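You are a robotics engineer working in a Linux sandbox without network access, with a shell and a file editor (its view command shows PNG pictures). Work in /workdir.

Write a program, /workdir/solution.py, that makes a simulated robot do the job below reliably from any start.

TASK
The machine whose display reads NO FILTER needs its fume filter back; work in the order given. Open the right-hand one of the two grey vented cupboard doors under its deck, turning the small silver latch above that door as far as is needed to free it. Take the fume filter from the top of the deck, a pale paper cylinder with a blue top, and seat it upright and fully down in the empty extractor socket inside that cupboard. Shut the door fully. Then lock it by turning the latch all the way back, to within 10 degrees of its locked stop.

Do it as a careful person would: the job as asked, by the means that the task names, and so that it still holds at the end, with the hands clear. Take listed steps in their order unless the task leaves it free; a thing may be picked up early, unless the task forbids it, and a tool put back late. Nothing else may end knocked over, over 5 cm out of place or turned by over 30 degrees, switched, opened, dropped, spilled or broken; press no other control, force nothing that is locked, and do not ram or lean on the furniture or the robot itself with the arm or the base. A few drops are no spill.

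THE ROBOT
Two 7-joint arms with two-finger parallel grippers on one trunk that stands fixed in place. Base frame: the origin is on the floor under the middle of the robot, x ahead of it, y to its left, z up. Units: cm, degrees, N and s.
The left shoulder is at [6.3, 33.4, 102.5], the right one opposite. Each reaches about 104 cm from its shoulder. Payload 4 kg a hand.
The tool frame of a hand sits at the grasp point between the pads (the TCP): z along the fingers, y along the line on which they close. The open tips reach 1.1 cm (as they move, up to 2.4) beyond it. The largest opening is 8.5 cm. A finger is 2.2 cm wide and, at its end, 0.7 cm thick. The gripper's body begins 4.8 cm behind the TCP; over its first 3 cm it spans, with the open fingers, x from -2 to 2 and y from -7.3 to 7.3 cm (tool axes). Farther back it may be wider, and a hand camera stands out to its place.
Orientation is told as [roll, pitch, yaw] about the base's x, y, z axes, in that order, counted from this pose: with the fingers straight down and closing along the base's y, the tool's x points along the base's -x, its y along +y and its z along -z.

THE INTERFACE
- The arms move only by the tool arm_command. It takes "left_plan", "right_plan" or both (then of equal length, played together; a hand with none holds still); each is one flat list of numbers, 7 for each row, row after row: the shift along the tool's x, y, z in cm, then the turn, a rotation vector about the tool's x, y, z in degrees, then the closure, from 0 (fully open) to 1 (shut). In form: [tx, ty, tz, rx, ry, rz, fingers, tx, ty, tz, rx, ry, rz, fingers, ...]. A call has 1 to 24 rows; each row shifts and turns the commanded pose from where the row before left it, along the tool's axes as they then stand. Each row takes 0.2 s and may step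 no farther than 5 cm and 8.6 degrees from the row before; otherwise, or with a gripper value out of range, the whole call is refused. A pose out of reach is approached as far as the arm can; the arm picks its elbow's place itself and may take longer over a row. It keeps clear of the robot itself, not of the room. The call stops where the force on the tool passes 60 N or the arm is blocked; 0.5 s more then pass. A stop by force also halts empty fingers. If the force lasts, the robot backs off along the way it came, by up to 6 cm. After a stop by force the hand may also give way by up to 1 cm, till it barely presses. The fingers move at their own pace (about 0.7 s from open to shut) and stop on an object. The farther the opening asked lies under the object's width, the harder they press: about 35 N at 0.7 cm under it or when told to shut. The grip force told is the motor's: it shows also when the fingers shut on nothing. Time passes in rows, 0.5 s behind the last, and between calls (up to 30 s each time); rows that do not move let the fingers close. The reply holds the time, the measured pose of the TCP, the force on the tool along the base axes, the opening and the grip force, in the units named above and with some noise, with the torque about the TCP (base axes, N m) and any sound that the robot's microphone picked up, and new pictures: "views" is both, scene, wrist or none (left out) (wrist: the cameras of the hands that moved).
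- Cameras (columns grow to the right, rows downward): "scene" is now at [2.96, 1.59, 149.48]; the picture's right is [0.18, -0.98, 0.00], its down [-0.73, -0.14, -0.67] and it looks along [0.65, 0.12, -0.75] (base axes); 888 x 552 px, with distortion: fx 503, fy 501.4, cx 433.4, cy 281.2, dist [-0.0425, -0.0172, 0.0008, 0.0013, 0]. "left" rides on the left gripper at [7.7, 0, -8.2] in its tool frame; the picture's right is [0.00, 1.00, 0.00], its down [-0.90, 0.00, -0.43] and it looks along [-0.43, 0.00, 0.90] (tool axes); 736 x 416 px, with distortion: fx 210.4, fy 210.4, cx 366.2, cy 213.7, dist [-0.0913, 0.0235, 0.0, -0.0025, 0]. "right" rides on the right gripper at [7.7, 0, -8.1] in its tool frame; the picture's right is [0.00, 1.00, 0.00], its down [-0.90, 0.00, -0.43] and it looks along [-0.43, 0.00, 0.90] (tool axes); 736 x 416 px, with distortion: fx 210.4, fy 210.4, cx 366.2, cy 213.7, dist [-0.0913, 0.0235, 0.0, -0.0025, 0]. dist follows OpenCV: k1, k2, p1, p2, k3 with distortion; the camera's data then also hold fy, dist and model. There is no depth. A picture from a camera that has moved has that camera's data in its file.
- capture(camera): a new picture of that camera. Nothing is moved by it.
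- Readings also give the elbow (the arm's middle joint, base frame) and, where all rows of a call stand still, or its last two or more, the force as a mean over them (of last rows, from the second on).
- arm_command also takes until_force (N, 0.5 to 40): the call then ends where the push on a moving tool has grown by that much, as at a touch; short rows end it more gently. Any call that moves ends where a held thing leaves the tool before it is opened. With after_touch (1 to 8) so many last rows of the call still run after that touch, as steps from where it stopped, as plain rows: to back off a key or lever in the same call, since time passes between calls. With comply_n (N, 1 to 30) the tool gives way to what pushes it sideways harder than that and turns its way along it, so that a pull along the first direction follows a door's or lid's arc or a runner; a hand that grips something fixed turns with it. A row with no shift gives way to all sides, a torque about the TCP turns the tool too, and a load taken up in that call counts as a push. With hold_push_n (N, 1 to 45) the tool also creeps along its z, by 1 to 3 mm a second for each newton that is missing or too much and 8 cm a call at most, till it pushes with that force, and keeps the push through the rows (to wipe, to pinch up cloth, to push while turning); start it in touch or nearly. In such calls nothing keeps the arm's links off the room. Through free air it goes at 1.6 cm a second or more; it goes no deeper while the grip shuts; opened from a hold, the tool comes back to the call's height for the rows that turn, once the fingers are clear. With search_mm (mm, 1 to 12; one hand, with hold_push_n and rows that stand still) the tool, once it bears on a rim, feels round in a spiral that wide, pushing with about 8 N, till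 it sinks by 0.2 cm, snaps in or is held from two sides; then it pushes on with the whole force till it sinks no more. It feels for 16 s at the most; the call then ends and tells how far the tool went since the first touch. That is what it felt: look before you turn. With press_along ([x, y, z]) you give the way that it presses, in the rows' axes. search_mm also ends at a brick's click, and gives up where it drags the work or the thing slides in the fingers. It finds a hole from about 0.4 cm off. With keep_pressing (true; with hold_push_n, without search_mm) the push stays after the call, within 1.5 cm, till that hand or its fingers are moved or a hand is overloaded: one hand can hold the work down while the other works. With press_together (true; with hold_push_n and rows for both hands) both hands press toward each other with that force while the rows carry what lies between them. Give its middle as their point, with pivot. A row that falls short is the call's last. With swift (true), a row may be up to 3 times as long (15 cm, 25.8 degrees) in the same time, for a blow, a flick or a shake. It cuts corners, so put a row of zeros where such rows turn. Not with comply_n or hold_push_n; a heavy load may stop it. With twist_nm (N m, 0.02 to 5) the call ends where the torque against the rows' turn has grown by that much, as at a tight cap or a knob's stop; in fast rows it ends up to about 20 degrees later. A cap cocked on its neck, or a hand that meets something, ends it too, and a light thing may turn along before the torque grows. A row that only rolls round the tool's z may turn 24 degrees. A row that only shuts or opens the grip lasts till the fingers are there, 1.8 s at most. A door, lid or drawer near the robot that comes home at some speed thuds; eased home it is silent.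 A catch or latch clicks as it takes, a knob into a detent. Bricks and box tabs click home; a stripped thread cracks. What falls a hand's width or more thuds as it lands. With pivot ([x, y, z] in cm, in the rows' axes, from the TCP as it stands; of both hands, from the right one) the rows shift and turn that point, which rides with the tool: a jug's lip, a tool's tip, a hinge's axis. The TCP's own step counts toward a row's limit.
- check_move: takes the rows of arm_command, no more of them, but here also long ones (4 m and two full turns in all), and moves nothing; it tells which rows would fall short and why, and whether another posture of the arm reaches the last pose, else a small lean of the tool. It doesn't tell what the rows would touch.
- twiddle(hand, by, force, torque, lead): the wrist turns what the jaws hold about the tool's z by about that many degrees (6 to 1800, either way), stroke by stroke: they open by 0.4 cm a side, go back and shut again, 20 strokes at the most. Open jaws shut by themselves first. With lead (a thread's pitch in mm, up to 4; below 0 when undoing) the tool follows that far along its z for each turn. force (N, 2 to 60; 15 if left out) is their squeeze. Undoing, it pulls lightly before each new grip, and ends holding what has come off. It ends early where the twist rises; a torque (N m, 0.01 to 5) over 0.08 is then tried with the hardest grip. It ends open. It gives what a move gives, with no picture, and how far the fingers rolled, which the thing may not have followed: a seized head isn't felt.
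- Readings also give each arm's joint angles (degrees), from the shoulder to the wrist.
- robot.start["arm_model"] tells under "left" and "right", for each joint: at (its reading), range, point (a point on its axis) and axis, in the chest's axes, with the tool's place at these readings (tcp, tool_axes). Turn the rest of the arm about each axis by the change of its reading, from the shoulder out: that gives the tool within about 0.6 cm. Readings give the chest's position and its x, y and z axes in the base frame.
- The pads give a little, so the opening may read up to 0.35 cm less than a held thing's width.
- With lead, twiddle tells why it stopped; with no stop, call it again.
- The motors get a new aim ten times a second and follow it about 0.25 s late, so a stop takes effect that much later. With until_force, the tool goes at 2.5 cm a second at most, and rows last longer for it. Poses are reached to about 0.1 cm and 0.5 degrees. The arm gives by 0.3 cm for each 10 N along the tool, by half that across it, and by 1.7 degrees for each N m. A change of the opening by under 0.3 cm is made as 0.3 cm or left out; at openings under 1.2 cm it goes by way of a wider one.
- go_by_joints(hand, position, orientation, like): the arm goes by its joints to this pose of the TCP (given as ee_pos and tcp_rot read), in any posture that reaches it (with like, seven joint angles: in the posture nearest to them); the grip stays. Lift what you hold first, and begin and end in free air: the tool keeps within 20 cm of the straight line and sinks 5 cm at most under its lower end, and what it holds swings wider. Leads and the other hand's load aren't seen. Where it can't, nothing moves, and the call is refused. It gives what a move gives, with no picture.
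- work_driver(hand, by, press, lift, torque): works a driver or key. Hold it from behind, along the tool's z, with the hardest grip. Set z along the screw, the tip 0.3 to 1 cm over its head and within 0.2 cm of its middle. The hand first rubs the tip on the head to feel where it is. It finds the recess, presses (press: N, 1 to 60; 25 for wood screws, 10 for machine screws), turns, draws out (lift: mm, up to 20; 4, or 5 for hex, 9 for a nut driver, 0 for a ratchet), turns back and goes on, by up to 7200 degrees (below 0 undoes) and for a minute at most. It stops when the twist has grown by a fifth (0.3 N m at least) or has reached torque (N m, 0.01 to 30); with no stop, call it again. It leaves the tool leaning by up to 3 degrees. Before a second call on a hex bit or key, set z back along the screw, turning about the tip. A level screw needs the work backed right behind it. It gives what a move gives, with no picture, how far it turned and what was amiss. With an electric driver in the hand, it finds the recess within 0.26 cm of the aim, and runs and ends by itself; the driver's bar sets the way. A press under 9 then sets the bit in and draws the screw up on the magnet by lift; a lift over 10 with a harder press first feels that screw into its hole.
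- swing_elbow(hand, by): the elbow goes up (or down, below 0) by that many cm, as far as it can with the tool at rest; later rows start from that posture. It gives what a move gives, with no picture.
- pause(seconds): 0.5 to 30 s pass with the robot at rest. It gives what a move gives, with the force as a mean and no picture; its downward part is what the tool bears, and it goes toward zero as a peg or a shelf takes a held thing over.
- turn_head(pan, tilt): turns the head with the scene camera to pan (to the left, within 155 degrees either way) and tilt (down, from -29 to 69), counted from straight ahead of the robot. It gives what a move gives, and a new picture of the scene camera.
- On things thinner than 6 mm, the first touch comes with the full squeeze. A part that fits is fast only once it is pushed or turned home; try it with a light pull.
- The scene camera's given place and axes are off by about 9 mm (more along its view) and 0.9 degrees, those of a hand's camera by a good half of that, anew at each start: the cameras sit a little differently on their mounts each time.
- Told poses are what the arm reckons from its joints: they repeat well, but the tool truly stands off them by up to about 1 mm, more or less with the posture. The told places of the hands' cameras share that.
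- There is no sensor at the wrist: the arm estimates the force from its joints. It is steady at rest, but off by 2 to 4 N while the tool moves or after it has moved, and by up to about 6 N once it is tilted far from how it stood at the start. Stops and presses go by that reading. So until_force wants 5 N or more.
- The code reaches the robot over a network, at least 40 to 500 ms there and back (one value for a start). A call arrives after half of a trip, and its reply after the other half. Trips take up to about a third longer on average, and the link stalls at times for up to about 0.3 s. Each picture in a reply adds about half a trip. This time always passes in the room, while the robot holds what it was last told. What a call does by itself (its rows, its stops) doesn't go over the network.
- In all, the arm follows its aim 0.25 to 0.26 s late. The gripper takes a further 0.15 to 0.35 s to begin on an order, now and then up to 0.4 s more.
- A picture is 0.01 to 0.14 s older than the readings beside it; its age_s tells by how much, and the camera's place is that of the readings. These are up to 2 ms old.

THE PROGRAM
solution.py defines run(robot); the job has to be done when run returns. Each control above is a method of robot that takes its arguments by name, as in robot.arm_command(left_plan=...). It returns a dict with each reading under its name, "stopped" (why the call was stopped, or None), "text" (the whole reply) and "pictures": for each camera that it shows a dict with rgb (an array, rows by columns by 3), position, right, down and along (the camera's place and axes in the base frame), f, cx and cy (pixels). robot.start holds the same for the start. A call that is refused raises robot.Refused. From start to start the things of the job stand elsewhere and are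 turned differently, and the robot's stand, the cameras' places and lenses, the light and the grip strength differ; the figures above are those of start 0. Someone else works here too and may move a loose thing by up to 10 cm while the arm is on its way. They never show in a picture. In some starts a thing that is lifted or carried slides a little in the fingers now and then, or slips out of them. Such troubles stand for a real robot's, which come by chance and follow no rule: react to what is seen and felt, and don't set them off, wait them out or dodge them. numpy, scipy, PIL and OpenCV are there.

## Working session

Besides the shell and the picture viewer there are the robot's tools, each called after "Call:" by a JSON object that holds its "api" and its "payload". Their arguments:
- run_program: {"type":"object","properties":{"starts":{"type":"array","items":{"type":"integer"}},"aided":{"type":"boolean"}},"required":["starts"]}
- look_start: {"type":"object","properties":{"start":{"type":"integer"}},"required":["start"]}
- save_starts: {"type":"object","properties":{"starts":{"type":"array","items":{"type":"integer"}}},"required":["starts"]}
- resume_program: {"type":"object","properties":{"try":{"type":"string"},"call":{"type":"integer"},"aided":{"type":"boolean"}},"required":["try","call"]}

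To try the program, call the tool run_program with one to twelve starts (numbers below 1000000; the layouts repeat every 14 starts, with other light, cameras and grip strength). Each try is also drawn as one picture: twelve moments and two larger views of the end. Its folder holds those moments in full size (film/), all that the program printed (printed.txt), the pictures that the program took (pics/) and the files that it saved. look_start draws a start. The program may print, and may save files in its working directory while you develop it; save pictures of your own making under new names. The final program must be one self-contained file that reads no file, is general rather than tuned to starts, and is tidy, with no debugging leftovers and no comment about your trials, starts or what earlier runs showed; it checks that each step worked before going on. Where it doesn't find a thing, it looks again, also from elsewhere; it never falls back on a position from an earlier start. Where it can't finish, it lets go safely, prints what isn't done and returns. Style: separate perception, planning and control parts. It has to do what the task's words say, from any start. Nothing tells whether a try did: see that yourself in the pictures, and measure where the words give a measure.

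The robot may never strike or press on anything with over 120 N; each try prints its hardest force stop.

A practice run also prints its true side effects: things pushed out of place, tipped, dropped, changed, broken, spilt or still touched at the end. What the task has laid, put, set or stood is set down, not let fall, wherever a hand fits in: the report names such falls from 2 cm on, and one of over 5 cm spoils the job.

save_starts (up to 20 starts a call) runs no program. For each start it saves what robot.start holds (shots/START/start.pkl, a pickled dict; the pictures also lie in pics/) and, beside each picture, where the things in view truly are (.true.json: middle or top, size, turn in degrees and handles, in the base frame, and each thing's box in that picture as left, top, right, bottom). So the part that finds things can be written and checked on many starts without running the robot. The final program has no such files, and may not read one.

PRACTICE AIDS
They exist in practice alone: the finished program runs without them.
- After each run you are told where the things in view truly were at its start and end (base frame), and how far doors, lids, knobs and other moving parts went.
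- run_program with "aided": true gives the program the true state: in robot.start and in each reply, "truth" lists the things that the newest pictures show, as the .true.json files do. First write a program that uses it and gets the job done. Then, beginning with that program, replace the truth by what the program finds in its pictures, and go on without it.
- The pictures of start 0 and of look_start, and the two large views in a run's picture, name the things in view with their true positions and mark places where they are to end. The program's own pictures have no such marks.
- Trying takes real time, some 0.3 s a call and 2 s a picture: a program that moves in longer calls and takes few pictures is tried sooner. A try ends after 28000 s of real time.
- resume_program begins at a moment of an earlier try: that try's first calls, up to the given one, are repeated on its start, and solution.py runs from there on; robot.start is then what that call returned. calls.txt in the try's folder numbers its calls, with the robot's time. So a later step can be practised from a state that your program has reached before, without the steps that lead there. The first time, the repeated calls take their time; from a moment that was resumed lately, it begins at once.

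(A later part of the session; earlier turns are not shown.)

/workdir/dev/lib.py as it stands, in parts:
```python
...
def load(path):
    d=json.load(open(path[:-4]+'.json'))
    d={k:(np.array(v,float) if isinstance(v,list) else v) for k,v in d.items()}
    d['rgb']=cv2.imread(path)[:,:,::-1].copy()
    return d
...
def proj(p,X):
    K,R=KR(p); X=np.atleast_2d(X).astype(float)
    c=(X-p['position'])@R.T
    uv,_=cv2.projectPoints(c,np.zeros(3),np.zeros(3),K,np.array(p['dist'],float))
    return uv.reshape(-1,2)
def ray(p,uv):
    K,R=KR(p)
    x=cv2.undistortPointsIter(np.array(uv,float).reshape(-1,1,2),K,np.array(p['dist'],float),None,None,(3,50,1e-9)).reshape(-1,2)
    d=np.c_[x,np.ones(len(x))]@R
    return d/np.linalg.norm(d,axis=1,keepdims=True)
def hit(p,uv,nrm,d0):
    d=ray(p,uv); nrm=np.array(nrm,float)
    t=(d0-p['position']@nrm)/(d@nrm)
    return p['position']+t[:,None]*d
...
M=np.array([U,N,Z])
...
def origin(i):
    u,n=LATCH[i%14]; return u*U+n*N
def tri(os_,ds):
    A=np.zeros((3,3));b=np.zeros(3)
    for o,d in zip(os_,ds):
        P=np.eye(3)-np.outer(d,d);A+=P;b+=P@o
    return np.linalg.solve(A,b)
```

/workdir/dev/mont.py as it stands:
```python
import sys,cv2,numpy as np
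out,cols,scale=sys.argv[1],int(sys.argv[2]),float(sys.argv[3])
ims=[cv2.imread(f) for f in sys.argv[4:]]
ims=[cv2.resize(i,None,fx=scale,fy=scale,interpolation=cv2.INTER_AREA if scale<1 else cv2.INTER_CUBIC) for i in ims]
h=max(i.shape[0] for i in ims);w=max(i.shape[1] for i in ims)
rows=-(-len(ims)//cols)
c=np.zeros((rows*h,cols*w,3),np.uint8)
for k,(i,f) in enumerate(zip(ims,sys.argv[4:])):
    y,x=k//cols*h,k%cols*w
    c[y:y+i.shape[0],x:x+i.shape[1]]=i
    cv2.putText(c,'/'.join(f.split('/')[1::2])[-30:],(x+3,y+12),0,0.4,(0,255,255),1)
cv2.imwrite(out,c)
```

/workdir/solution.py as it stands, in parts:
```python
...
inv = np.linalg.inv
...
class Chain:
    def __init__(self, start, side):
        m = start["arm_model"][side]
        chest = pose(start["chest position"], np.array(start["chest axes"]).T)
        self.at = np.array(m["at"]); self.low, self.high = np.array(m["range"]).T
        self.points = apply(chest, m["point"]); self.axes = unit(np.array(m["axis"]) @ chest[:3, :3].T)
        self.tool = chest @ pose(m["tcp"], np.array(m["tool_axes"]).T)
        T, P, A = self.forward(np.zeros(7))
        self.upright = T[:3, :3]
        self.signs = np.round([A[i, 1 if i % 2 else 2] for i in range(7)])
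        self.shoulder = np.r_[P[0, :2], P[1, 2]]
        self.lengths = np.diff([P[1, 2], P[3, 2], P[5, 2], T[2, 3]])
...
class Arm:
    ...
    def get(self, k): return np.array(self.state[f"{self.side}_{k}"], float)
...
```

Call:
{"api": "resume_program", "payload": {"try": "006_start3", "call": 32}}

```text
start 3: the program ran to its end; ended at 115 s after 16 calls; force stops 0; side effects: none; picture: runs/007_start3/film.png
truly, at the start (base frame, cm): first filter cupboard door middle [70.4, 3.7, 43.7], turned to 0.0 degrees (shut 0.0, open 95.0); fume filter middle [73.4, 15.9, 93.0], turned -104.0 degrees; first filter cupboard latch middle [73.1, 3.7, 79.4], turned to 25.0 degrees (shut 0.0, open 90.0); first supply cupboard latch middle [49.0, 27.8, 79.1], turned to 0.0 degrees (shut 0.0, open 90.0); ceramic blank middle [68.4, -39.3, 90.5], turned -45.0 degrees; ceramic blank middle [68.8, -39.7, 90.4], turned -45.0 degrees; ceramic blank middle [69.3, -40.1, 90.4], turned -45.0 degrees; ceramic blank middle [69.7, -40.5, 90.4], turned -45.0 degrees; ceramic blank middle [70.1, -41.0, 90.5], turned -45.0 degrees; ceramic blank middle [70.5, -41.4, 90.5], turned -45.0 degrees; ceramic blank middle [71.0, -41.9, 90.5], turned -45.0 degrees; ceramic blank middle [71.4, -42.3, 90.4], turned -45.0 degrees; ceramic blank middle [71.8, -42.8, 90.5], turned -45.0 degrees; ceramic blank middle [72.3, -43.1, 90.4], turned -45.0 degrees; ceramic blank middle [72.7, -43.6, 90.5], turned -45.0 degrees; ceramic blank middle [73.1, -44.0, 90.4], turned -45.0 degrees
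truly, at the end (base frame, cm): first filter cupboard door middle [44.6, 1.3, 43.7], turned to 86.8 degrees (shut 0.0, open 95.0); fume filter middle [73.4, 15.9, 93.0], turned -104.0 degrees; first extractor socket top [80.6, 11.3, 51.5], turned -45.0 degrees; first filter cupboard latch middle [71.8, 5.1, 82.4], turned to 90.0 degrees (shut 0.0, open 90.0); first chuck fixture middle [95.8, 34.6, 77.8], slid to 0.0 (shut 0.0, open 32.3); first supply cupboard latch middle [49.0, 27.8, 79.1], turned to 0.0 degrees (shut 0.0, open 90.0); copper-clad board middle [109.7, 10.2, 86.1], turned 44.0 degrees; first pit shutter middle [107.2, 23.0, 85.7], slid to 0.0 (shut 20.0, open 0.0); copper-clad board middle [37.2, 91.5, 93.7], turned 135.0 degrees; copper-clad board middle [36.5, 92.2, 93.7], turned 135.0 degrees; copper-clad board middle [35.8, 92.9, 93.7], turned 135.0 degrees
truly, parts that move: first filter cupboard door turns from 0 (shut) to 95 (open) degrees: 0 at the start, 0 to 86.8 on the way, 86.8 at the end; first filter cupboard latch turns from 0 (shut) to 90 (open) degrees: 25 at the start, 25 to 90 on the way, 90 at the end; first supply cupboard latch turns from 0 (shut) to 90 (open) degrees: 0 at the start, 0 to 0 on the way, 0 at the end; first chuck fixture slides from 0 (shut) to 323 (open) mm: 0 at the start, 0 to 0 on the way, 0 at the end; first pit shutter slides from 200 (shut) to 0 (open) mm: 0 at the start, 0 to 0 on the way, 0 at the end
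joints [ 16.33  87.28  -2.1  133.83 -10.99 -39.69  22.16] [ 0.87  0.12  0.7   0.17  0.99 -0.41 -1.56] 79.9 None
joints [ 16.76  86.76  -0.3  135.56 -12.47 -30.29  25.92] [-0.46  0.14 -0.1   0.44  0.27 -0.81  0.18] 81.2 None
refused [ 17.19  86.24   1.5  137.29 -13.96 -20.88  29.68] [ 14.92 -34.21  54.16] it found no way there; nothing moved every row is in reach
joints [ 15.  88.  -4. 138. -10. -60.  20.] [-0.6  0.  -0.6 -0.1 -0.4  0.1  0.8] 83.8 None
joints [ 15.  88.  -4. 125. -10. -30.  20.] [ 0.2  0.1  0.1  0.2  0.3 -0.6 -0.3] 86.1 None
joints [ 15.  88.  -4. 125. -10. -10.  20.] [ 0.   0.   0.   0.2  0.3 -0.5  0. ] 87.9 None
joints [ 15.  88.  -4. 130. -10. -50.  20.] [-0.4  0.  -0.1 -0.1  0.2  0.1  0.1] 90.8 None
follow 22 t 95.8 err [ 0.28 -0.26  0.  ] [ 0.12 -0.5  -0.3 ] q [  5.4  45.9 -24.9  86.9  17.9  49.4  51.7] F [-1.4  0.5 -0.2] Tq [-0.28 -0.16 -0.15] open 4.25 0.1 None ["right joints allow a turn about the tool's z of: [280.0, -150.0]"]
follow 5 t 99.5 err [-0.03  0.02 -0.03] [-0.32  0.1   0.2 ] q [  6.2  52.2 -22.2  89.5  20.3  39.8  50.4] F [0.2 0.7 1.3] Tq [-0.2   0.1  -0.06] open 4.25 0.1 None ["right joints allow a turn about the tool's z of: [290.0, -150.0]"]
follow 13 t 102.8 err [-0.05  0.06 -0.  ] [ 0.12  0.2  -0.2 ] q [ 36.6  39.8  -4.  118.    5.9  17.3   2.1] F [ 1.6 -0.3 -0.8] Tq [-0.01  0.09 -0.05] open 4.25 0.1 None ["right joints allow a turn about the tool's z of: [250.0, -230.0]"]
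follow 4 t 104.4 err [ 0.03  0.01 -0.03] [ 0.1  0.1 -0. ] q [ 37.5  29.   -5.  115.3   3.9  30.8  -0.2] F [ 0.   1.  -0.3] Tq [-0.12 -0.1  -0.14] open 4.25 0.0 None ["right joints allow a turn about the tool's z of: [240.0, -230.0]"]
follow 16 t 108.2 err [-0.12  0.03  0.01] [-0.16 -0.1   0.17] q [ -9.   86.4 -24.1 115.8  28.1 -67.5  34.9] F [ 1.4  2.6 -0.3] Tq [-0.16  0.24 -0.01] open 8.51 0.1 None ["right joints allow a turn about the tool's z of: [290.0, -260.0]"]
follow 6 t 110.2 err [-0.06 -0.13  0.  ] [ 0.01 -0.3   0.07] q [ -1.1  93.7 -27.8  91.3  28.7 -57.6  28.5] F [ 0.1  1.4 -0.1] Tq [-0.3  -0.03 -0.18] open 8.51 0.1 None ["right joints allow a turn about the tool's z of: [270.0, -250.0]"]
follow 5 t 115.0 err [ 0.04  0.02 -0.02] [ 0.16  0.   -0.34] q [  6.4 101.3 -30.5  66.9  33.2 -49.   20.5] F [-0.7  2.  -1.1] Tq [-0.18 -0.24 -0.32] open 8.51 0.1 None ["right joints allow a turn about the tool's z of: [250.0, -250.0]"]
```

```bash
cd /workdir; ls runs/007_start3/pics/*.png | tail -12; python3 dev/mont.py pics/z.png 2 1 $(ls runs/007_start3/pics/*right.png | tail -6 | sed -n '1p;4,6p') 
```

```text
runs/007_start3/pics/062_right.png
runs/007_start3/pics/063_right.png
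runs/007_start3/pics/063_scene.png
runs/007_start3/pics/064_right.png
runs/007_start3/pics/064_scene.png
runs/007_start3/pics/066_right.png
runs/007_start3/pics/066_scene.png
runs/007_start3/pics/067_right.png
runs/007_start3/pics/068_right.png
runs/007_start3/pics/068_scene.png
```

View /workdir/pics/z.png

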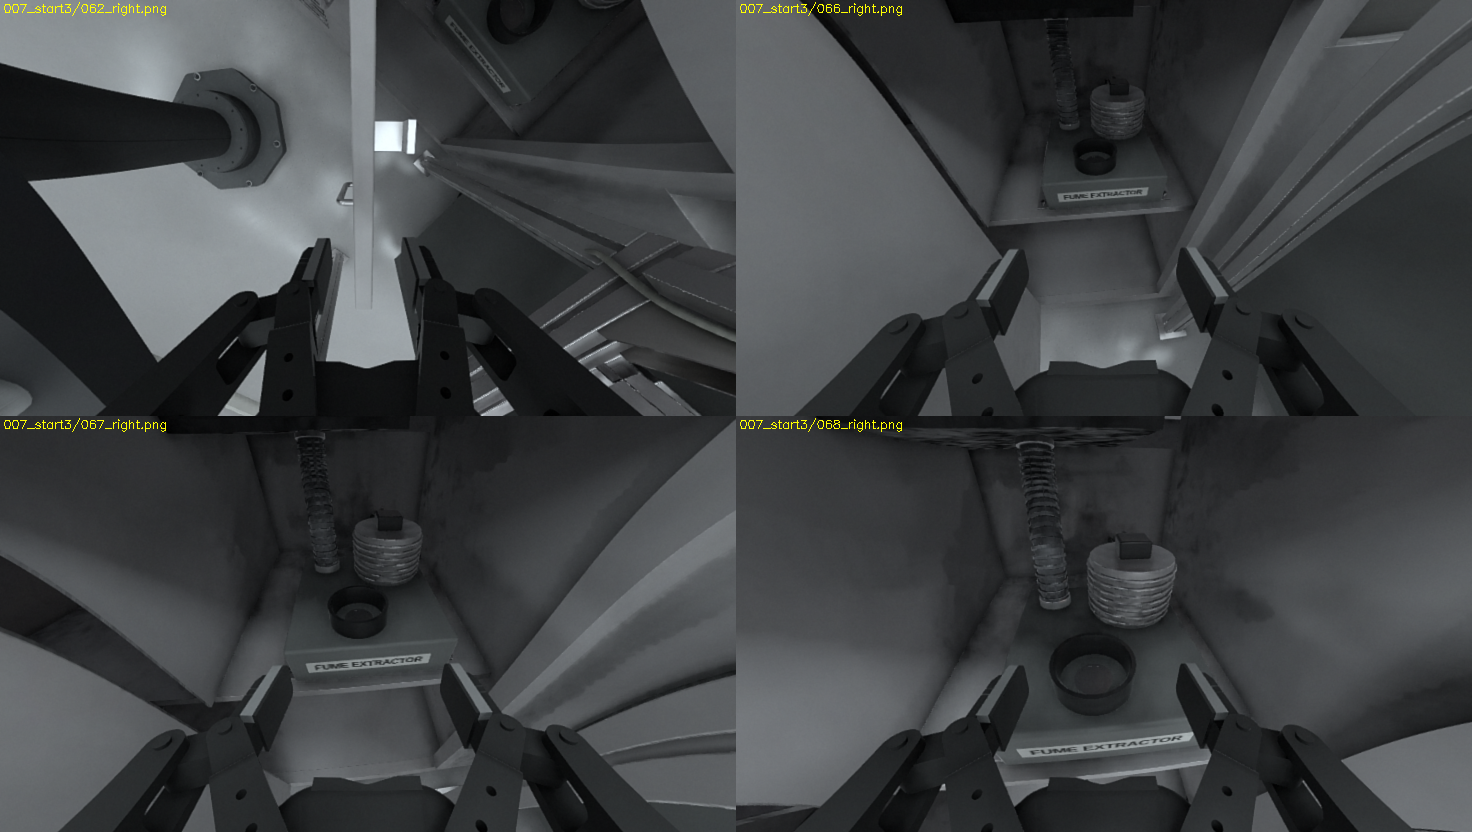

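```bash
cd /workdir; python3 -c "
import sys; sys.path.insert(0,'dev')
from lib import *
np.set_printoptions(precision=2,suppress=True)
o=origin(3);m=lambda X:(X-o)@M.T
S=np.array([80.6,11.3,51.5]);print(m(S))
P={k:load(f'runs/007_start3/pics/0{k}_right.png') for k in (62,66,67,68)}
out=[]
t=np.linspace(0,2*np.pi,24,endpoint=False);C=np.c_[np.cos(t),np.sin(t),0*t]
for k in (67,68):
    p=P[k];c=proj(p,S)[0];x,y=c.round().astype(int);z=6
    im=cv2.convertScaleAbs(cv2.resize(p['rgb'][y-50:y+70,x-60:x+60,::-1],None,fx=z,fy=z,interpolation=cv2.INTER_CUBIC),alpha=3)
    for r,dz,col in((3.4,0,(0,255,0)),(3.9,0,(0,0,255)),(3.9,-3.5,(255,0,0))):
        for a in proj(p,S+r*C+dz*Z): cv2.circle(im,tuple(((a-[x-60,y-50]+.5)*z).astype(int)),2,col,-1)
    out.append(im)
cv2.imwrite('pics/z.png',np.hstack(out))
def T(*obs): return m(tri([P[k]['position'] for k,_ in obs],[ray(P[k],[uv])[0] for k,uv in obs]))
print('label L',T((66,(322,192)),(67,(308,244)),(68,(285,326))),'label R',T((66,(410,187)),(67,(428,238)),(68,(453,317))))
print('motor box',T((66,(384,82)),(67,(389,100)),(68,(399,122))),'hose foot',T((66,(332,126)),(67,(326,152)),(68,(318,187))),'hose top',T((66,(318,16)),(67,(311,20)),(68,(298,29))))
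print('pit box R',T((66,(397,17)),(67,(415,13)),(68,(431,28))))
p=P[62]
print('door top',m(hit(p,[(351,10),(375,10),(356,307),(372,307),(375,122),(375,151),(415,120),(415,153)],Z,75.6)))
"
```

```text
[-1.5  13.18 51.5 ]
label L [-9.03  8.72 48.36] label R [ 7.57  7.98 48.82]
motor box [ 4.72 27.76 60.95] hose foot [-7.24 29.65 50.54] hose top [-7.49 34.67 71.14]
pit box R [ 6.92 27.16 71.56]
door top [[-12.23 -11.37  75.6 ]
 [-11.17 -10.42  75.6 ]
 [  2.51 -28.34  75.6 ]
 [  3.66 -27.34  75.6 ]
 [ -6.94 -15.19  75.6 ]
 [ -5.66 -16.61  75.6 ]
 [ -5.01 -13.29  75.6 ]
 [ -3.46 -14.83  75.6 ]]
```

View /workdir/pics/z.png

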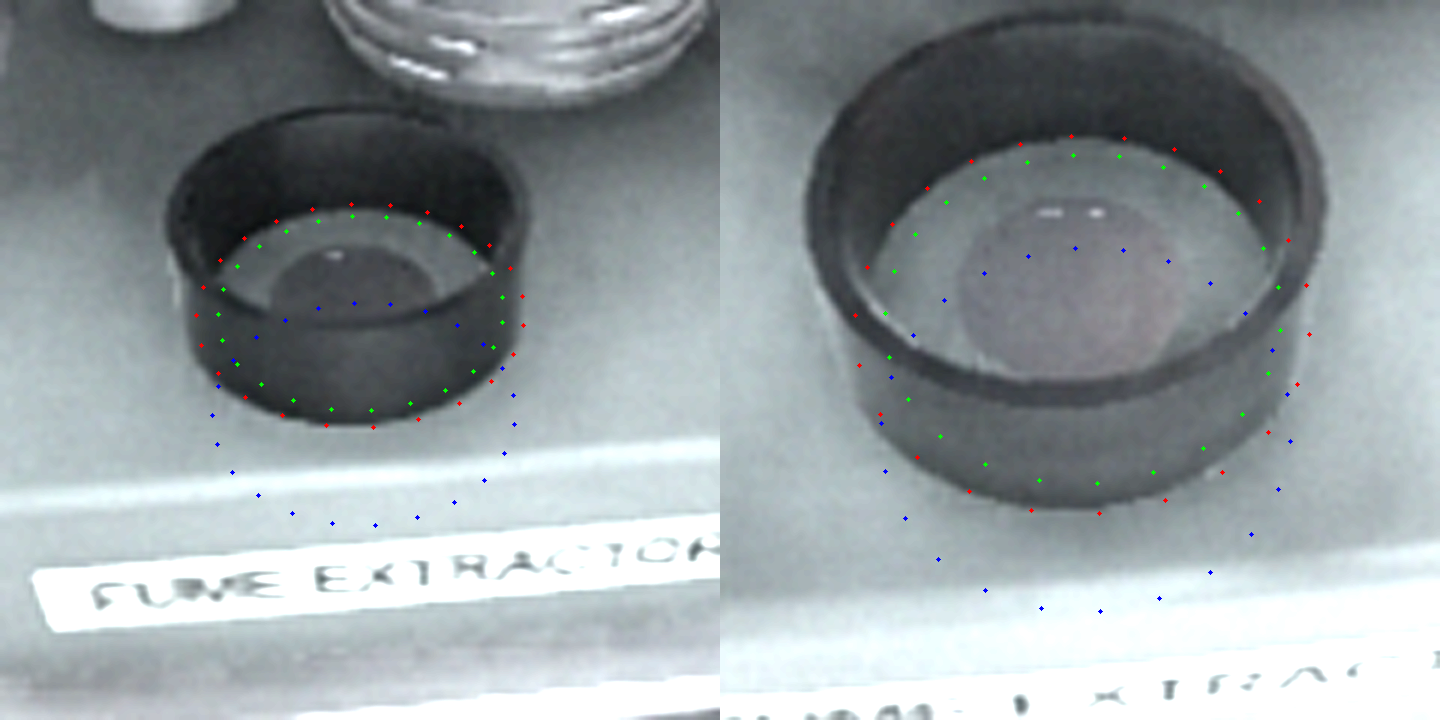

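```bash
mkdir -p /workdir/src; cd /workdir; cat > src/a_head.py <<'EOF'
"""Put the fume filter back into the extractor socket of the machine, then shut and lock its cupboard.

Units are cm, degrees and N. Poses are 4x4 matrices. The machine frame has its origin on the floor
under the latch of the right-hand door, x to the right along the front, y into the machine, z up.
"""

import cv2
import numpy as np
from numpy.linalg import inv, norm
from scipy.optimize import least_squares
from scipy.spatial.transform import Rotation

# ======================================================================================
# Dimensions of the equipment, in the machine frame
# ======================================================================================

DECK_HEIGHT = 86.0
FRONT = -0.3                        # y of the front face and of the shut door
LATCH = np.array([0.0, FRONT, 82.4])
LATCH_LOCKED, LATCH_FREE = 0.0, 90.0  # the stops of its fin, clockwise from upright
HINGE = np.array([-22.1, -0.6, 0.0])
DOOR_WIDTH, DOOR_TOP = 37.1, 75.6
DOOR_FACES = (0.3, 1.9)             # outer and inner face, from the hinge's axis
HANDLE = np.array([32.8, -3.2, 50.0])  # middle of the bar, from the hinge
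SOCKET_FLOOR, SOCKET_DEPTH = 51.5, 3.0
FILTER_RADIUS, FILTER_HEIGHT = 3.2, 14.0

TIP_REACH = 2.4                     # of the nearly shut fingers, beyond the grasp point
FULL_OPENING = 8.5


class Trouble(Exception):
    """A step did not work out."""


# ======================================================================================
# Geometry
# ======================================================================================

X, Y, Z = np.eye(3)
TOOL_AT_REST = np.diag([-1.0, 1.0, -1.0])


def unit(v):
    return v / norm(v, axis=-1, keepdims=True)


def spin(vector):
    """Rotation matrix of a rotation vector in degrees."""
    return Rotation.from_rotvec(vector, degrees=True).as_matrix()


def turn(axis, degrees):
    return spin(np.multiply.outer(degrees, axis))


def rotvec(matrix):
    return Rotation.from_matrix(matrix).as_rotvec(degrees=True)


def pose(place=(0, 0, 0), axes=np.eye(3)):
    result = np.eye(4)
    result[:3, :3], result[:3, 3] = axes, place
    return result


def apply(frame, points):
    return np.asarray(points, float) @ frame[:3, :3].T + frame[:3, 3]


def aim(yaw, pitch, roll=0.0):
    """Tool axes with the fingers along y and the camera on top, turned right, down and clockwise."""
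    return turn(Z, -yaw) @ turn(X, -pitch) @ np.column_stack([Z, X, Y]) @ turn(Z, roll)


def backed_off(tool, distance):
    return tool @ pose(-distance * Z)


def raised(tool, height):
    return pose(height * Z) @ tool


def between(start, goal, step, swing):
    """Poses from start (left out) straight to goal, at most step cm and swing degrees apart."""
    shift, twist = goal[:3, 3] - start[:3, 3], rotvec(start[:3, :3].T @ goal[:3, :3])
    count = int(max(norm(shift) / step, norm(twist) / swing)) + 1
    return [pose(start[:3, 3] + s * shift, start[:3, :3] @ spin(s * twist))
            for s in np.arange(1, count + 1) / count]


def door_frame(angle):
    """Frame of the door, opened by that angle, in the machine frame."""
    return pose(HINGE, turn(Z, -angle))


EOF
cat > src/c_plan.py <<'EOF'
# ======================================================================================
# Planning
# ======================================================================================

class Chain:
    """Kinematics of one arm. Joint angles may come stacked in arrays."""

    def __init__(self, start, side):
        model = start["arm_model"][side]
        chest = pose(start["chest position"], np.array(start["chest axes"]).T)
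        self.at = np.array(model["at"])
        self.low, self.high = np.array(model["range"]).T
        self.points = apply(chest, model["point"])
        self.axes = unit(np.array(model["axis"]) @ chest[:3, :3].T)
        self.tool = chest @ pose(model["tcp"], np.array(model["tool_axes"]).T)
        tool, points, axes = self.forward(np.zeros(7))
        self.stretched_axes = tool[:3, :3]
        self.signs = np.round([axis[1 if i % 2 else 2] for i, axis in enumerate(axes)])
        self.shoulder = np.append(points[0, :2], points[1, 2])
        self.lengths = np.diff([points[1, 2], points[3, 2], points[5, 2], tool[2, 3]])

    def forward(self, joints):
        """The tool's pose, and a point on each joint's axis with that axis."""
        change = np.radians(joints - self.at)[..., None, None]
        stack = change.shape[:-3]
        rotation, shift = np.broadcast_to(np.eye(3), stack + (3, 3)), np.zeros(stack + (3,))
        points, axes = [], []
        for i, (axis, point) in enumerate(zip(self.axes, self.points)):
            points.append(rotation @ point + shift)
            axes.append(rotation @ axis)
            cross, angle = np.cross(np.eye(3), axis), change[..., i, :, :]
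            rotation = rotation @ (np.eye(3) + np.sin(angle) * cross + (1 - np.cos(angle)) * cross @ cross)
            shift = points[-1] - rotation @ point
        tool = np.tile(np.eye(4), stack + (1, 1))
        tool[..., :3, :3] = rotation @ self.tool[:3, :3]
        tool[..., :3, 3] = rotation @ self.tool[:3, 3] + shift
        return tool, np.stack(points, -2), np.stack(axes, -2)

    def settle(self, joints, goal, steps=6):
        """Joint angles that reach the goal with the least motion, and how far they miss it."""
        lever = 30.0
        for _ in range(steps):
            tool, points, axes = self.forward(joints)
            twist = np.radians(rotvec(goal[:3, :3] @ tool[..., :3, :3].swapaxes(-1, -2)))
            error = np.concatenate([goal[:3, 3] - tool[..., :3, 3], lever * twist], -1)
            rates = np.concatenate([np.cross(axes, tool[..., None, :3, 3] - points), lever * axes], -1)
            pull = np.linalg.solve(rates.swapaxes(-1, -2) @ rates + np.eye(6), error[..., None])
            joints = joints + np.degrees(rates @ pull)[..., 0]
        return joints, norm(error, axis=-1)

    def postures(self, goal):
        """Postures that reach the goal, with the elbow's swing away from straight up for each."""
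        upper, fore, hand = self.lengths
        wrist = goal[:3, 3] - hand * goal[:3, 2]
        reach = norm(wrist - self.shoulder)
        if not 20 < reach < upper + fore - 0.4:
            return np.zeros((0, 7)), np.zeros(0)
        line = (wrist - self.shoulder) / reach
        along = (upper ** 2 - fore ** 2 + reach ** 2) / (2 * reach)
        swings = np.arange(-70.0, 71.0, 10.0)
        out = np.sqrt(upper ** 2 - along ** 2) * unit(Z - line * line[2])
        elbow = self.shoulder + along * line + turn(line, swings) @ out
        links = unit(elbow - self.shoulder), unit(wrist - elbow)
        hinge = unit(np.cross(*links))
        first, second = (np.stack([np.cross(hinge, link), hinge, link], -1) for link in links)
        at_shoulder = Rotation.from_matrix(first).as_euler("ZYZ", degrees=True)
        at_elbow = np.degrees(np.arccos(np.sum(links[0] * links[1], 1)))
        rest = second.swapaxes(1, 2) @ goal[:3, :3] @ self.stretched_axes.T
        at_wrist = Rotation.from_matrix(rest).as_euler("ZYZ", degrees=True)
        joints = np.vstack([np.column_stack([at_shoulder, at_elbow, angles])
                            for angles in (at_wrist, at_wrist * [1, -1, 1] + [180, 0, 180])])
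        joints, miss = self.settle((joints * self.signs + 180) % 360 - 180, goal)
        good = (miss < 0.2) & (self.margin(joints) > 3)
        return joints[good], np.tile(swings, 2)[good]

    def trace(self, joints, poses):
        """The postures that the arm goes through along these poses, or None if it falls short."""
        track, tool = [joints], self.forward(joints)[0]
        for goal in poses:
            for tool in between(tool, goal, 2.0, 5.0):
                joints, miss = self.settle(joints, tool, 4)
                if miss > 0.3 or self.margin(joints) < 1:
                    return None
                track.append(joints)
        return np.array(track)

    def margin(self, joints):
        return np.minimum(joints - self.low, self.high - joints).min(-1)

    def balls(self, joints, opening, load=()):
        """Centres and radii of balls that cover the arm, the hand and its load."""
        tool, points, _ = self.forward(joints)
        centres, radii = [], []
        for near, far, count, radius in ((1, 3, 7, 5.5), (3, 5, 6, 4.8), (5, 6, 4, 4.4)):
            for s in np.linspace(0, 1, count):
                centres.append((1 - s) * points[..., near, :] + s * points[..., far, :])
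                radii.append(radius)
        hand = [(0, 0, -10, 4.2), (7.7, 0, -9, 2.2), *load]
        for side in (1, -1):
            hand += [(5, 3 * side, -15.5, 2.5), (0, 4.5 * side, -7, 2.5),
                     (0, (opening / 2 + 1.2) * side, -3, 2.0), (0, (opening / 2 + 0.4) * side, 0.5, 1.2)]
        hand = np.array(hand, float)
        placed = hand[:, :3] @ tool[..., :3, :3].swapaxes(-1, -2) + tool[..., None, :3, 3]
        return np.concatenate([np.stack(centres, -2), placed], -2), np.append(radii, hand[:, 3])


class Room:
    """What the arms have to keep clear of."""

    FIXED = np.array([
        [(-140, -0.5, 0), (44, 106, DECK_HEIGHT)],      # cabinet
        [(-72, 42, 86), (44, 106, 200)],                # control panel and laser housing
        [(-140, 23, 86), (-73, 50, 106)],               # racks
        [(16.5, -10.5, 0), (21.5, -6, 150)],            # guard posts, their rail and what they guard
        [(16.5, -70, 0), (21.5, -65, 150)],
        [(16.5, -70, 75), (21.5, -6, 82)],
        [(20, -70, 0), (100, -2, 150)],
        [(28, -2, 0), (100, 50, 150)]], float)
    DOOR = np.array([
        [(0, 0, 10), (DOOR_WIDTH + 0.5, 2.2, DOOR_TOP)],
        [(32, -4, 42), (34, 0, 58)],                    # handle
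        [(20, 2, 72), (24, 5, 79)]], float)             # the latch's keeper
    TRUNK = np.array([                                  # the robot's own, in the base frame
        [(-8, -39, 83), (12.5, 39, 89.7)],
        [(-12, -8, 0), (6, 8, 165)],
        [(-15, -45, 0), (17, 45, 75)]], float)

    def __init__(self, machine):
        self.machine = machine
        self.door_angle = 0.0
        self.loose = np.zeros((0, 4))                   # balls: centre in the base frame and radius

    def clearance(self, centres, radii, others):
        """Least gap between an arm's balls and the room, the trunk and the other arm's balls."""
        def gap(points, sizes, boxes):
            outside = np.maximum(boxes[:, 0] - points[..., None, :], points[..., None, :] - boxes[:, 1])
            distance = norm(np.maximum(outside, 0), axis=-1) + np.minimum(outside.max(-1), 0)
            return (distance.min(-1) - sizes).min(-1)

        local = apply(inv(self.machine), centres)
        balls = np.vstack([self.loose, others])
        apart = norm(centres[..., None, :] - balls[:, :3], axis=-1) - balls[:, 3]
        return np.min([gap(local, radii, self.FIXED),
                       gap(apply(inv(door_frame(self.door_angle)), local), radii, self.DOOR),
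                       gap(centres[..., 2:, :], radii[2:], self.TRUNK),
                       (apart.min(-1) - radii).min(-1)], 0)


def choose_posture(chain, clearance, approach, then=()):
    """The best posture for a pose, such that the arm can go on through the poses that follow.

    Returns its cost and joint angles, or None.
    """
    joints, swings = chain.postures(approach)
    if not len(joints):
        return None
    gaps = clearance(joints)
    costs = (0.1 * np.abs(swings) + 0.05 * np.abs(joints[:, 4]) + np.maximum(7 - gaps, 0) ** 2
             + 0.1 * np.maximum(15 - chain.margin(joints), 0) ** 2)
    for k in np.argsort(costs)[:6]:
        if gaps[k] > 1 and chain.trace(joints[k], then) is not None:
            return costs[k], joints[k]
    return None


def plan_route(chain, clearance, start, goal):
    """Postures to pass through, with straight joint motion between them, and the least gap on the way."""
    share = np.linspace(0, 1, 13)[1:, None]
    way = np.linspace(0, 1, 3 * len(share) + 1)[1:]
    wanted = np.min([np.full_like(way, 5.0), clearance(start) + 12 * way - 0.5,
                     clearance(goal) + 12 * (1 - way) - 0.5], 0)

    def rate(vias):
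        ends = np.ones((len(vias), 1, 1))
        corners = np.concatenate([ends * start, vias, ends * goal], 1)
        track = corners[:, :-1, None] * (1 - share) + corners[:, 1:, None] * share
        gaps = clearance(track.reshape(len(vias), -1, 7))
        lack = np.sum(np.maximum(wanted - gaps, 0) ** 2, 1)
        return norm(np.diff(corners, axis=1), axis=-1).sum(1) + 10 * lack, lack, gaps.min(1)

    straight = np.linspace(start, goal, 4)[1:-1]
    cost, lack, least = (value[0] for value in rate(straight[None]))
    if lack == 0:
        return [goal], least
    best = (cost, [goal], least)
    random = np.random.default_rng(0)
    for width in (20.0, 35.0, 55.0):
        mean, spread = straight, np.full((2, 7), width)
        for _ in range(14):
            vias = np.clip(mean + spread * random.standard_normal((100, 2, 7)), chain.low + 8, chain.high - 8)
            costs, lacks, gaps = rate(vias)
            top = np.argsort(costs)[:12]
            mean, spread = vias[top].mean(0), 0.3 * spread + 0.7 * vias[top].std(0)
            if costs[top[0]] < best[0]:
                best, lack = (costs[top[0]], [*vias[top[0]], goal], gaps[top[0]]), lacks[top[0]]
        if lack < 4:
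            break
    return best[1:]


EOF
cat > src/d_ctrl.py <<'EOF'
# ======================================================================================
# Control
# ======================================================================================

class Arm:
    """Moves one arm. The readings are shared between the arms."""

    ROWS_PER_CALL = 24

    def __init__(self, robot, side, readings):
        self.robot, self.side, self.readings = robot, side, readings
        self.chain = Chain(robot.start, side)
        self.closure = 1 - min(self.opening / FULL_OPENING, 1)
        self.load = ()              # balls that cover what the hand holds, in the tool frame

    def read(self, name):
        return np.array(self.readings[f"{self.side}_{name}"], float)

    @property
    def joints(self):
        return self.read("joint angles")

    @property
    def opening(self):
        return float(self.read("opening"))

    @property
    def tool(self):
        turned = Rotation.from_euler("xyz", self.read("tcp_rot"), degrees=True).as_matrix()
        return pose(self.read("ee_pos"), turned @ TOOL_AT_REST)

    def follow(self, poses, step=2.5, swing=6.0, rest=0, **options):
        """Goes straight from pose to pose. Returns whether it got to the end without a stop."""
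        rows, tool = [], self.tool
        for goal in poses:
            for ahead in between(tool, goal, step, swing):
                change = inv(tool) @ ahead
                rows.append([*change[:3, 3], *rotvec(change[:3, :3]), self.closure])
                tool = ahead
        rows += [[0.0] * 6 + [self.closure]] * rest
        for first in range(0, len(rows), self.ROWS_PER_CALL):
            plan = np.ravel(rows[first:first + self.ROWS_PER_CALL]).tolist()
            reply = self.robot.arm_command(**{f"{self.side}_plan": plan}, **options)
            self.readings.update(reply)
            trace(self, reply, tool, len(rows))  # DEV
            if reply["stopped"]:
                return False
        return norm(self.tool[:3, 3] - tool[:3, 3]) < 2.0

    def move(self, poses, **options):
        """Like follow, where nothing should be met on the way."""
        if not self.follow(poses, **options):
            raise Trouble(f"the {self.side} arm was held up: {self.readings['stopped'] or 'out of reach'}")

    def touch(self, poses, force, step=0.25):
        """Creeps on until the tool meets something. Returns whether it did."""
        self.follow(poses, step=step, swing=1.0, until_force=force)
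        return bool(self.readings["stopped"])

    def set_opening(self, width):
        self.closure = 1 - width / FULL_OPENING
        self.follow([], rest=4)

    def go_through(self, postures):
        """Goes by the joints, in legs that are short enough for the tool to keep near a straight line."""
        for goal in postures:
            start = self.joints
            for count in range(1, 9):
                legs = np.linspace(start, goal, count + 1)
                curve = self.chain.forward(np.linspace(legs[:-1], legs[1:], 9))[0][..., :3, 3]
                sag = np.minimum(curve[0, :, 2], curve[-1, :, 2]) - curve[..., 2]
                if norm(curve - np.linspace(curve[0], curve[-1], 9), axis=-1).max() < 8 and sag.max() < 3:
                    break
            for posture in legs[1:]:
                self.go_to_posture(posture)

    def go_to_posture(self, posture):
        tool = self.chain.forward(posture)[0]
        angles = Rotation.from_matrix(tool[:3, :3] @ TOOL_AT_REST).as_euler("xyz", degrees=True)
        try:
            reply = self.robot.go_by_joints(hand=self.side, position=tool[:3, 3].tolist(),
                                            orientation=angles.tolist(), like=posture.tolist())
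        except self.robot.Refused:
            print("REFUSED", posture)  # DEV
            self.move(self.chain.forward(np.linspace(self.joints, posture, 9)[1:])[0])
            return
        self.readings.update(reply)
        print("  joints t", reply["time"], posture.round(), "off", np.abs(self.joints - posture).max().round(1))  # DEV
        if reply["stopped"]:
            raise Trouble(f"the {self.side} arm was held up: {reply['stopped']}")


def trace(arm, reply, tool, count):  # DEV
    np.set_printoptions(precision=2, suppress=True, linewidth=250)  # DEV
    e = inv(tool) @ arm.tool  # DEV
    extra = [l for l in reply["text"].split("\n") if not l.startswith(("left_", "right_", "chest", "head", "time", "stopped", "right joints", "left joints", "truth"))]  # DEV
    print("  rows", count, "t", reply["time"], "err", e[:3, 3], "q", arm.joints.round(), "F", arm.read("ft_force"), "open", arm.opening, arm.read("grip_force"), (reply["stopped"] or "")[:110], extra or "")  # DEV


EOF
cat > dev/aided.py <<'EOF'
import json
GRIP_PITCH, GRIP_HEIGHT = 15.0, 6.5
class Job:
    def __init__(self, robot):
        self.robot = robot; self.readings = dict(robot.start)
        self.left, self.right = Arm(robot, 'left', self.readings), Arm(robot, 'right', self.readings)
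        self.truth = {}; self.learn(robot.start)
        R = turn(Z, -45.); p = np.array(self.truth['first filter cupboard latch']['pivot']); p[2] = 0
        self.room = Room(pose(p, R)); self.shots = []
    def learn(self, r):
        for t in r.get('truth', []): self.truth[t['name']] = t
    def shot(self, cam, tag):
        r = self.robot.capture(camera=cam); self.learn(r); self.keep(r, cam, tag)
    def keep(self, r, cam, tag):
        import pickle
        p = dict(r['pictures'][cam]); p['rgb'] = cv2.imencode('.png', p['rgb'])[1]
        self.shots.append(dict(tag=tag, pic=p, tool=self.right.tool, opening=self.right.opening, truth=json.loads(json.dumps(self.truth)), M=self.room.machine))
        pickle.dump(self.shots, open('shots.pkl', 'wb'))
    def clearance(self, arm):
        other = self.left if arm is self.right else self.right
        others = np.column_stack(other.chain.balls(other.joints, FULL_OPENING))
        return lambda q: self.room.clearance(*arm.chain.balls(q, arm.opening, arm.load), others)
    def travel(self, arm, goal, then=()):
        c = self.clearance(arm)
        cost, q = choose_posture(arm.chain, c, goal, then)
        path, gap = plan_route(arm.chain, c, arm.joints, q)
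        print('travel', len(path), 'gap', round(gap, 1), 'cost', round(cost, 1))
        arm.go_through(path)
    def at(self): return (inv(self.room.machine) @ self.right.tool)[:3, 3]
    def roll(self): return rotvec(aim(0, 0).T @ (inv(self.room.machine) @ self.right.tool)[:3, :3])[2]
    def latch(self, a, b, tag):
        R, M = self.right, self.room.machine
        R.set_opening(8.5)
        self.travel(R, M @ pose((0, -12, 83), aim(0, 10)), [M @ pose((0, -3, 82.4), aim(0, 0, 90))])
        self.shot('right', tag + 'far')
        R.move([M @ pose((0, -6, 82.4), aim(0, 0))], rest=2); self.shot('right', tag + 'near')
        R.closure = 0.7
        R.move([M @ pose((0, -4.2, 82.4), aim(0, 0, a))], rest=1)
        R.touch([M @ pose((0, -1.5, 82.4), aim(0, 0, a))], 6); print('touch', self.at())
        R.move([M @ pose((0, self.at()[1] - 0.65, 82.4), aim(0, 0, a))], rest=1)
        R.set_opening(0)
        R.follow([R.tool @ pose(axes=turn(Z, b - self.roll()))], swing=3.0, twist_nm=0.5); print('roll', self.roll())
        R.set_opening(2.5)
        R.move([backed_off(R.tool, 3)]); R.closure = 0
        R.move([M @ pose((0, -6, 82.4), aim(0, 0))], rest=2); self.shot('right', tag + 'after')
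    def run(self):
        R, L, M = self.right, self.left, self.room.machine
        L.go_through([np.array([-60, 0, 0, 70, 0, 100, 145.])])
        r = self.robot.turn_head(pan=15, tilt=47); self.learn(r); self.keep(r, 'scene', 'machine')
        F = np.array(self.truth['fume filter']['centre']); self.room.loose = np.array([[*(F + dz * Z), 4] for dz in (-4, 0, 4)])
        self.latch(25, 88, 'unlock_')
        def handle(a): return M @ backed_off(pose(apply(door_frame(a), HANDLE), aim(25 + 0.1 * a, 30 + 0.3 * a)), 0.8)
        R.move([backed_off(R.tool, 4)]); R.set_opening(4.5)
        self.travel(R, backed_off(handle(0), 8), [handle(a) for a in (0, 20, 36)])
        self.shot('right', 'handle')
        R.move([handle(0)], step=1.0, until_force=10)
        R.set_opening(0)
        off = R.tool @ inv(handle(0))
        R.move([off @ handle(a) for a in (1, 2, 4, 6)] + [off @ handle(a) for a in np.arange(8, 37, 2.)], comply_n=12); print('pulled', self.at())
        R.set_opening(4.5); R.move([backed_off(R.tool, 5)]); self.room.door_angle = 36
        def top(a, z): return M @ door_frame(a) @ pose((29, 1.1, DOOR_TOP + z), aim(-90, 85))
        R.set_opening(6)
        self.travel(R, top(36, 7), [top(a, -0.6) for a in (36, 60, 90)])
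        self.shot('right', 'top36')
        R.move([top(36, -0.6)], step=1.0, until_force=10); R.set_opening(2.8)
        R.move([top(a, -0.6) for a in np.arange(39, 91, 3.)]); R.set_opening(6)
        R.move([top(89, 7)]); self.room.door_angle = 89
        self.shot('right', 'top90'); self.shot('scene', 'open')
        R.set_opening(8.5)
        S = np.array([-1.5, 13.2, 51.5])
        yaw = 10
        look = M @ pose((-3.2, 3.5, 60), aim(yaw, GRIP_PITCH)); mouth = M @ pose((-6, -12, 61), aim(yaw, GRIP_PITCH))
        self.travel(R, mouth, [look])
        self.shot('right', 'socket_far')
        R.move([look], until_force=10, rest=2); self.shot('right', 'socket_near')
        S = apply(inv(M), self.truth['first extractor socket']['top']) if 'top' in self.truth.get('first extractor socket', {}) else S
        print('socket', self.truth.get('first extractor socket'), S)
        R.move([mouth])
        for k in range(3):
            F = apply(inv(M), self.truth['fume filter']['centre']); F[2] = 86 + GRIP_HEIGHT
            best = None
            for y in np.arange(-40, 51, 10.):
                g = M @ backed_off(pose(F, aim(y, GRIP_PITCH)), 0.3)
                pre = pose(-13 * unit(g[:3, 2] * [1, 1, 0]) + 2 * Z) @ g
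                ch = choose_posture(R.chain, self.clearance(R), pre, [g])
                if ch is None: continue
                sh = apply(inv(M), R.chain.shoulder); c = ch[0] + 0.1 * abs(y - np.degrees(np.arctan2(*(F - sh)[:2])))
                if best is None or c < best[0]: best = (c, y, g, pre)
            _, y, g, pre = best; print('filter', F, 'yaw', y)
            self.travel(R, pre, [g]); self.shot('right', 'filter_far'); self.shot('scene', 'filter_scene')
            F2 = apply(inv(M), self.truth['fume filter']['centre'])
            if norm(F2[:2] - F[:2]) < 0.5: break
            print('MOVED', F, F2); self.room.loose = np.array([[*(apply(M, F2) + dz * Z), 4] for dz in (-4, 0, 4)])
        R.move([pose(-6.5 * unit(g[:3, 2] * [1, 1, 0])) @ g], rest=2); self.shot('right', 'filter_near'); print('filter now', apply(inv(M), self.truth['fume filter']['centre']))
        R.move([g], step=1.0, rest=2); self.shot('right', 'filter_at')
        R.set_opening(0); self.shot('right', 'grasped')
        def rel():
            t = self.truth['fume filter']; print('   in hand', apply(inv(R.tool), t['centre']), t['tilt'])
        rel()
        R.move([raised(R.tool, 3)], step=1.0); self.shot('right', 'lifted'); rel()
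        A = aim(yaw, GRIP_PITCH)
        above = M @ backed_off(pose(S + (GRIP_HEIGHT + 4) * Z, A), 0.3)
        mouth = pose(-25 * unit(above[:3, 2] * [1, 1, 0])) @ above
        high = mouth.copy(); high[2, 3] = R.tool[2, 3]
        here = self.at()
        R.move([M @ pose((0.5 * (here[0] - 6), min(here[1], -3) , here[2]), aim(0.5 * (y + yaw), GRIP_PITCH)), high]); self.shot('right', 'carried'); rel()
        R.move([mouth], rest=2); self.shot('right', 'mouth'); rel(); self.shot('scene', 'mouth_scene')
        R.move([above], step=1.5, until_force=10, rest=2); self.shot('right', 'above'); rel()
        R.touch([raised(above, -5.5)], 8); print('seated', self.at()); self.shot('right', 'seated'); rel()
        R.set_opening(8.5)
        R.move([pose(-9 * unit(above[:3, 2] * [1, 1, 0]) + 2 * Z) @ R.tool], step=1.0, rest=2); self.shot('right', 'released'); print(self.truth['fume filter'])
        R.move([mouth]); self.room.loose = np.zeros((0, 4)); self.shot('scene', 'display')
        R.set_opening(6)
        self.travel(R, top(89, 7), [top(a, -0.6) for a in (89, 60, 25)]); self.shot('right', 'top90b')
        R.move([top(89, -0.6)], step=1.0, until_force=10); R.set_opening(2.8)
        R.move([top(a, -0.6) for a in np.arange(86, 28, -3.)]); R.set_opening(6)
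        R.move([top(30, 7)]); self.room.door_angle = 30; self.shot('right', 'top30')
        R.set_opening(0)
        def push(a): return M @ backed_off(pose(apply(door_frame(a), (27, 0.3, 66)), aim(10 + 0.3 * a, 20 + 0.6 * a)), TIP_REACH)
        self.travel(R, push(40), [push(20), push(0)])
        R.move([push(a) for a in np.arange(38, 5, -2.)], step=1.0, until_force=12)
        R.touch([push(a) for a in (4, 2, 0, -3)], 10); print('pushed', apply(inv(M) @ R.tool, 2.4 * Z)); self.room.door_angle = 0
        R.move([backed_off(R.tool, 6)])
        self.latch(88, -8, 'lock_')
        R.move([backed_off(R.tool, 8)])
def run(robot):
    Job(robot).run()
EOF
cat src/a_head.py src/c_plan.py src/d_ctrl.py dev/aided.py > solution.py; python3 -c "import solution"
```

```text
(no output)
```

Call:
{"api": "run_program", "payload": {"starts": [8], "aided": true}}

```text
start 8: the program ran to its end; ended at 260 s after 110 calls; force stops 0; side effects: none; picture: runs/008_start8/film.png
truly, at the start (base frame, cm): first filter cupboard door middle [74.0, 7.2, 43.7], turned to 0.0 degrees (shut 0.0, open 95.0); fume filter middle [87.3, 21.6, 93.0], turned -33.0 degrees; first filter cupboard latch middle [76.7, 7.2, 79.4], turned to 25.0 degrees (shut 0.0, open 90.0); first supply cupboard latch middle [52.6, 31.4, 79.1], turned to 0.0 degrees (shut 0.0, open 90.0); ceramic blank middle [71.9, -35.8, 90.5], turned -45.0 degrees; ceramic blank middle [72.3, -36.2, 90.4], turned -45.0 degrees; ceramic blank middle [72.8, -36.6, 90.4], turned -45.0 degrees; ceramic blank middle [73.2, -37.0, 90.4], turned -45.0 degrees; ceramic blank middle [73.6, -37.5, 90.5], turned -45.0 degrees; ceramic blank middle [74.1, -37.9, 90.5], turned -45.0 degrees; ceramic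 blank middle [74.5, -38.4, 90.5], turned -45.0 degrees; ceramic blank middle [74.9, -38.8, 90.4], turned -45.0 degrees; ceramic blank middle [75.3, -39.2, 90.5], turned -45.0 degrees; ceramic blank middle [75.8, -39.6, 90.4], turned -45.0 degrees; ceramic blank middle [76.2, -40.1, 90.5], turned -45.0 degrees
truly, at the end (base frame, cm): first filter cupboard door middle [74.0, 7.2, 43.7], turned to -0.0 degrees (shut 0.0, open 95.0); fume filter middle [84.1, 15.0, 58.5], turned -32.0 degrees; first filter cupboard latch middle [77.7, 6.3, 79.1], turned to -0.0 degrees (shut 0.0, open 90.0); ceramic blank middle [71.9, -35.8, 90.5], turned -45.0 degrees; ceramic blank middle [72.3, -36.2, 90.4], turned -45.0 degrees; ceramic blank middle [72.8, -36.6, 90.4], turned -45.0 degrees; ceramic blank middle [73.2, -37.0, 90.4], turned -45.0 degrees; ceramic blank middle [73.6, -37.5, 90.5], turned -45.0 degrees; ceramic blank middle [74.1, -37.9, 90.5], turned -45.0 degrees; ceramic blank middle [74.5, -38.4, 90.5], turned -45.0 degrees; ceramic blank middle [74.9, -38.8, 90.4], turned -45.0 degrees; ceramic blank middle [75.3, -39.2, 90.5], turned -45.0 degrees; ceramic blank middle [75.8, -39.6, 90.4], turned -45.0 degrees; ceramic blank middle [76.2, -40.1, 90.5], turned -45.0 degrees; ceramic blank middle [76.6, -40.5, 90.4], turned -45.0 degrees; ceramic blank middle [77.1, -40.9, 90.5], turned -45.0 degrees
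truly, parts that move: first filter cupboard door turns from 0 (shut) to 95 (open) degrees: 0 at the start, 0 to 91.5 on the way, -0 at the end; first filter cupboard latch turns from 0 (shut) to 90 (open) degrees: 25 at the start, -0 to 88 on the way, -0 at the end; first supply cupboard latch turns from 0 (shut) to 90 (open) degrees: 0 at the start, 0 to 0 on the way, 0 at the end; first chuck fixture slides from 0 (shut) to 323 (open) mm: 0 at the start, 0 to 0 on the way, 0 at the end; first supply cupboard door turns from 0 (shut) to 95 (open) degrees: 0 at the start, 0 to 0 on the way, 0 at the end; first pit shutter slides from 200 (shut) to 0 (open) mm: 0 at the start, 0 to 0 on the way, 0 at the end; first hood door turns from 0 (shut) to 110 (open) degrees: 0 at the start, 0 to 0 on the way, 0 at the end; air dump button slides from 0 (shut) to 4 (open) mm: -0 at the start, -0 to -0 on the way, -0 at the end
.  73.  78.] F [ 0.1 -2.3 -1.6] open 0.0 25.3  
travel 3 gap 4.5 cost 6.4
  joints t 211.7 [ 13.  46. -21.  68.  11.  46.  59.] off 0.3
  joints t 214.5 [ 24.  50. -17. 101.   6.   7.  29.] off 4.4
  joints t 217.9 [ 25.  65.   0. 115.  -2. -46.   0.] off 0.5
  rows 17 t 224.8 err [ 0.07  0.05 -0.05] q [ 17.  80.  -2.  88.  16. -54.  -2.] F [ 0.6 -1.4  2. ] open 0.0 25.1  
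  rows 18 t 228.2 err [-0.51  0.27 -1.66] q [ 16.  83.  -3.  82.  20. -56.  -3.] F [ 0.8 -2.3  1.4] open 0.0 25.3 stopped in row 14 (right hand): the force on the tool changed by as much as was asked; the commanded pose now  ['heard: click']
pushed [ 4.87 -0.67 65.97]
  rows 3 t 229.6 err [ 0.01 -0.02  0.02] q [ 14.  79.  -2.  95.  20. -65.   0.] F [ 1.3 -0.5  1.7] open 0.0 25.1  
  rows 4 t 231.8 err [ 0.01  0.   -0.  ] q [ 14.  79.  -2.  95.  20. -65.   0.] F [ 1.5 -0.7  1.6] open 8.53 0.1  
travel 1 gap 5.5 cost 1.8
  joints t 233.4 [ 10.  66.   0. 110.  35. -77.  -2.] off 1.1
  rows 5 t 235.2 err [ 0.   -0.1  -0.05] q [ 11.  75.  -4.  97.  33. -81.  -1.] F [ 1.3 -1.2  1.1] open 8.53 0.0  
  rows 16 t 239.2 err [0.06 0.05 0.04] q [ -5.  82. -32.  93.  42. -63. -70.] F [ 3.1 -0.8  1.4] open 2.55 0.1  
  rows 11 t 241.5 err [-0.03 -0.01 -1.24] q [ -3.  82. -32.  90.  42. -62. -71.] F [ 1.1 -0.7  2.8] open 2.55 0.1 stopped in row 8 (right hand): the force on the tool changed by as much as was asked; the commanded pose now l 
touch [-0.04 -2.74 82.41]
  rows 2 t 242.5 err [ 0.04 -0.05 -0.01] q [ -4.  82. -31.  91.  42. -63. -70.] F [ 2.4 -0.4  2.9] open 2.55 0.1  
  rows 4 t 245.3 err [-0.04  0.1  -0.02] q [ -4.  82. -31.  91.  42. -63. -70.] F [ 1.8 -0.9  2.6] open 0.41 29.7  
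  rows 32 t 250.7 err [-0.06  0.06  0.  ] q [ 10.  76. -10.  92.  34. -74. -15.] F [ 3.2  0.2 -1.1] open 0.41 29.6  
  rows 32 t 252.8 err [-0.02  0.1   0.02] q [ 13.  75.  -4.  92.  31. -77.  -1.] F [ 0.9 -2.4  0.8] open 0.44 30.3 stopped in row 8 (right hand): the torque grew by the amount asked; the commanded pose is now the measured one 
roll -1.4297867275527094
  rows 4 t 254.7 err [-0.01 -0.    0.  ] q [ 13.  76.  -4.  92.  31. -77.  -1.] F [ 2.2 -0.1  1.4] open 2.48 0.0  
  rows 2 t 256.4 err [-0.14 -0.09 -0.03] q [ 12.  75.  -4.  97.  32. -81.   1.] F [ 2.3 -1.1  1.9] open 2.48 0.1  
  rows 3 t 258.2 err [ 0.02 -0.01  0.03] q [ 11.  75.  -5.  97.  33. -80.  -1.] F [ 1.6 -1.8  2.4] open 8.53 0.1  
  rows 4 t 259.8 err [0.07 0.16 0.02] q [  6.  74.  -2. 109.  38. -91.   4.] F [ 2.3 -0.8  1.2] open 8.53 0.0
```

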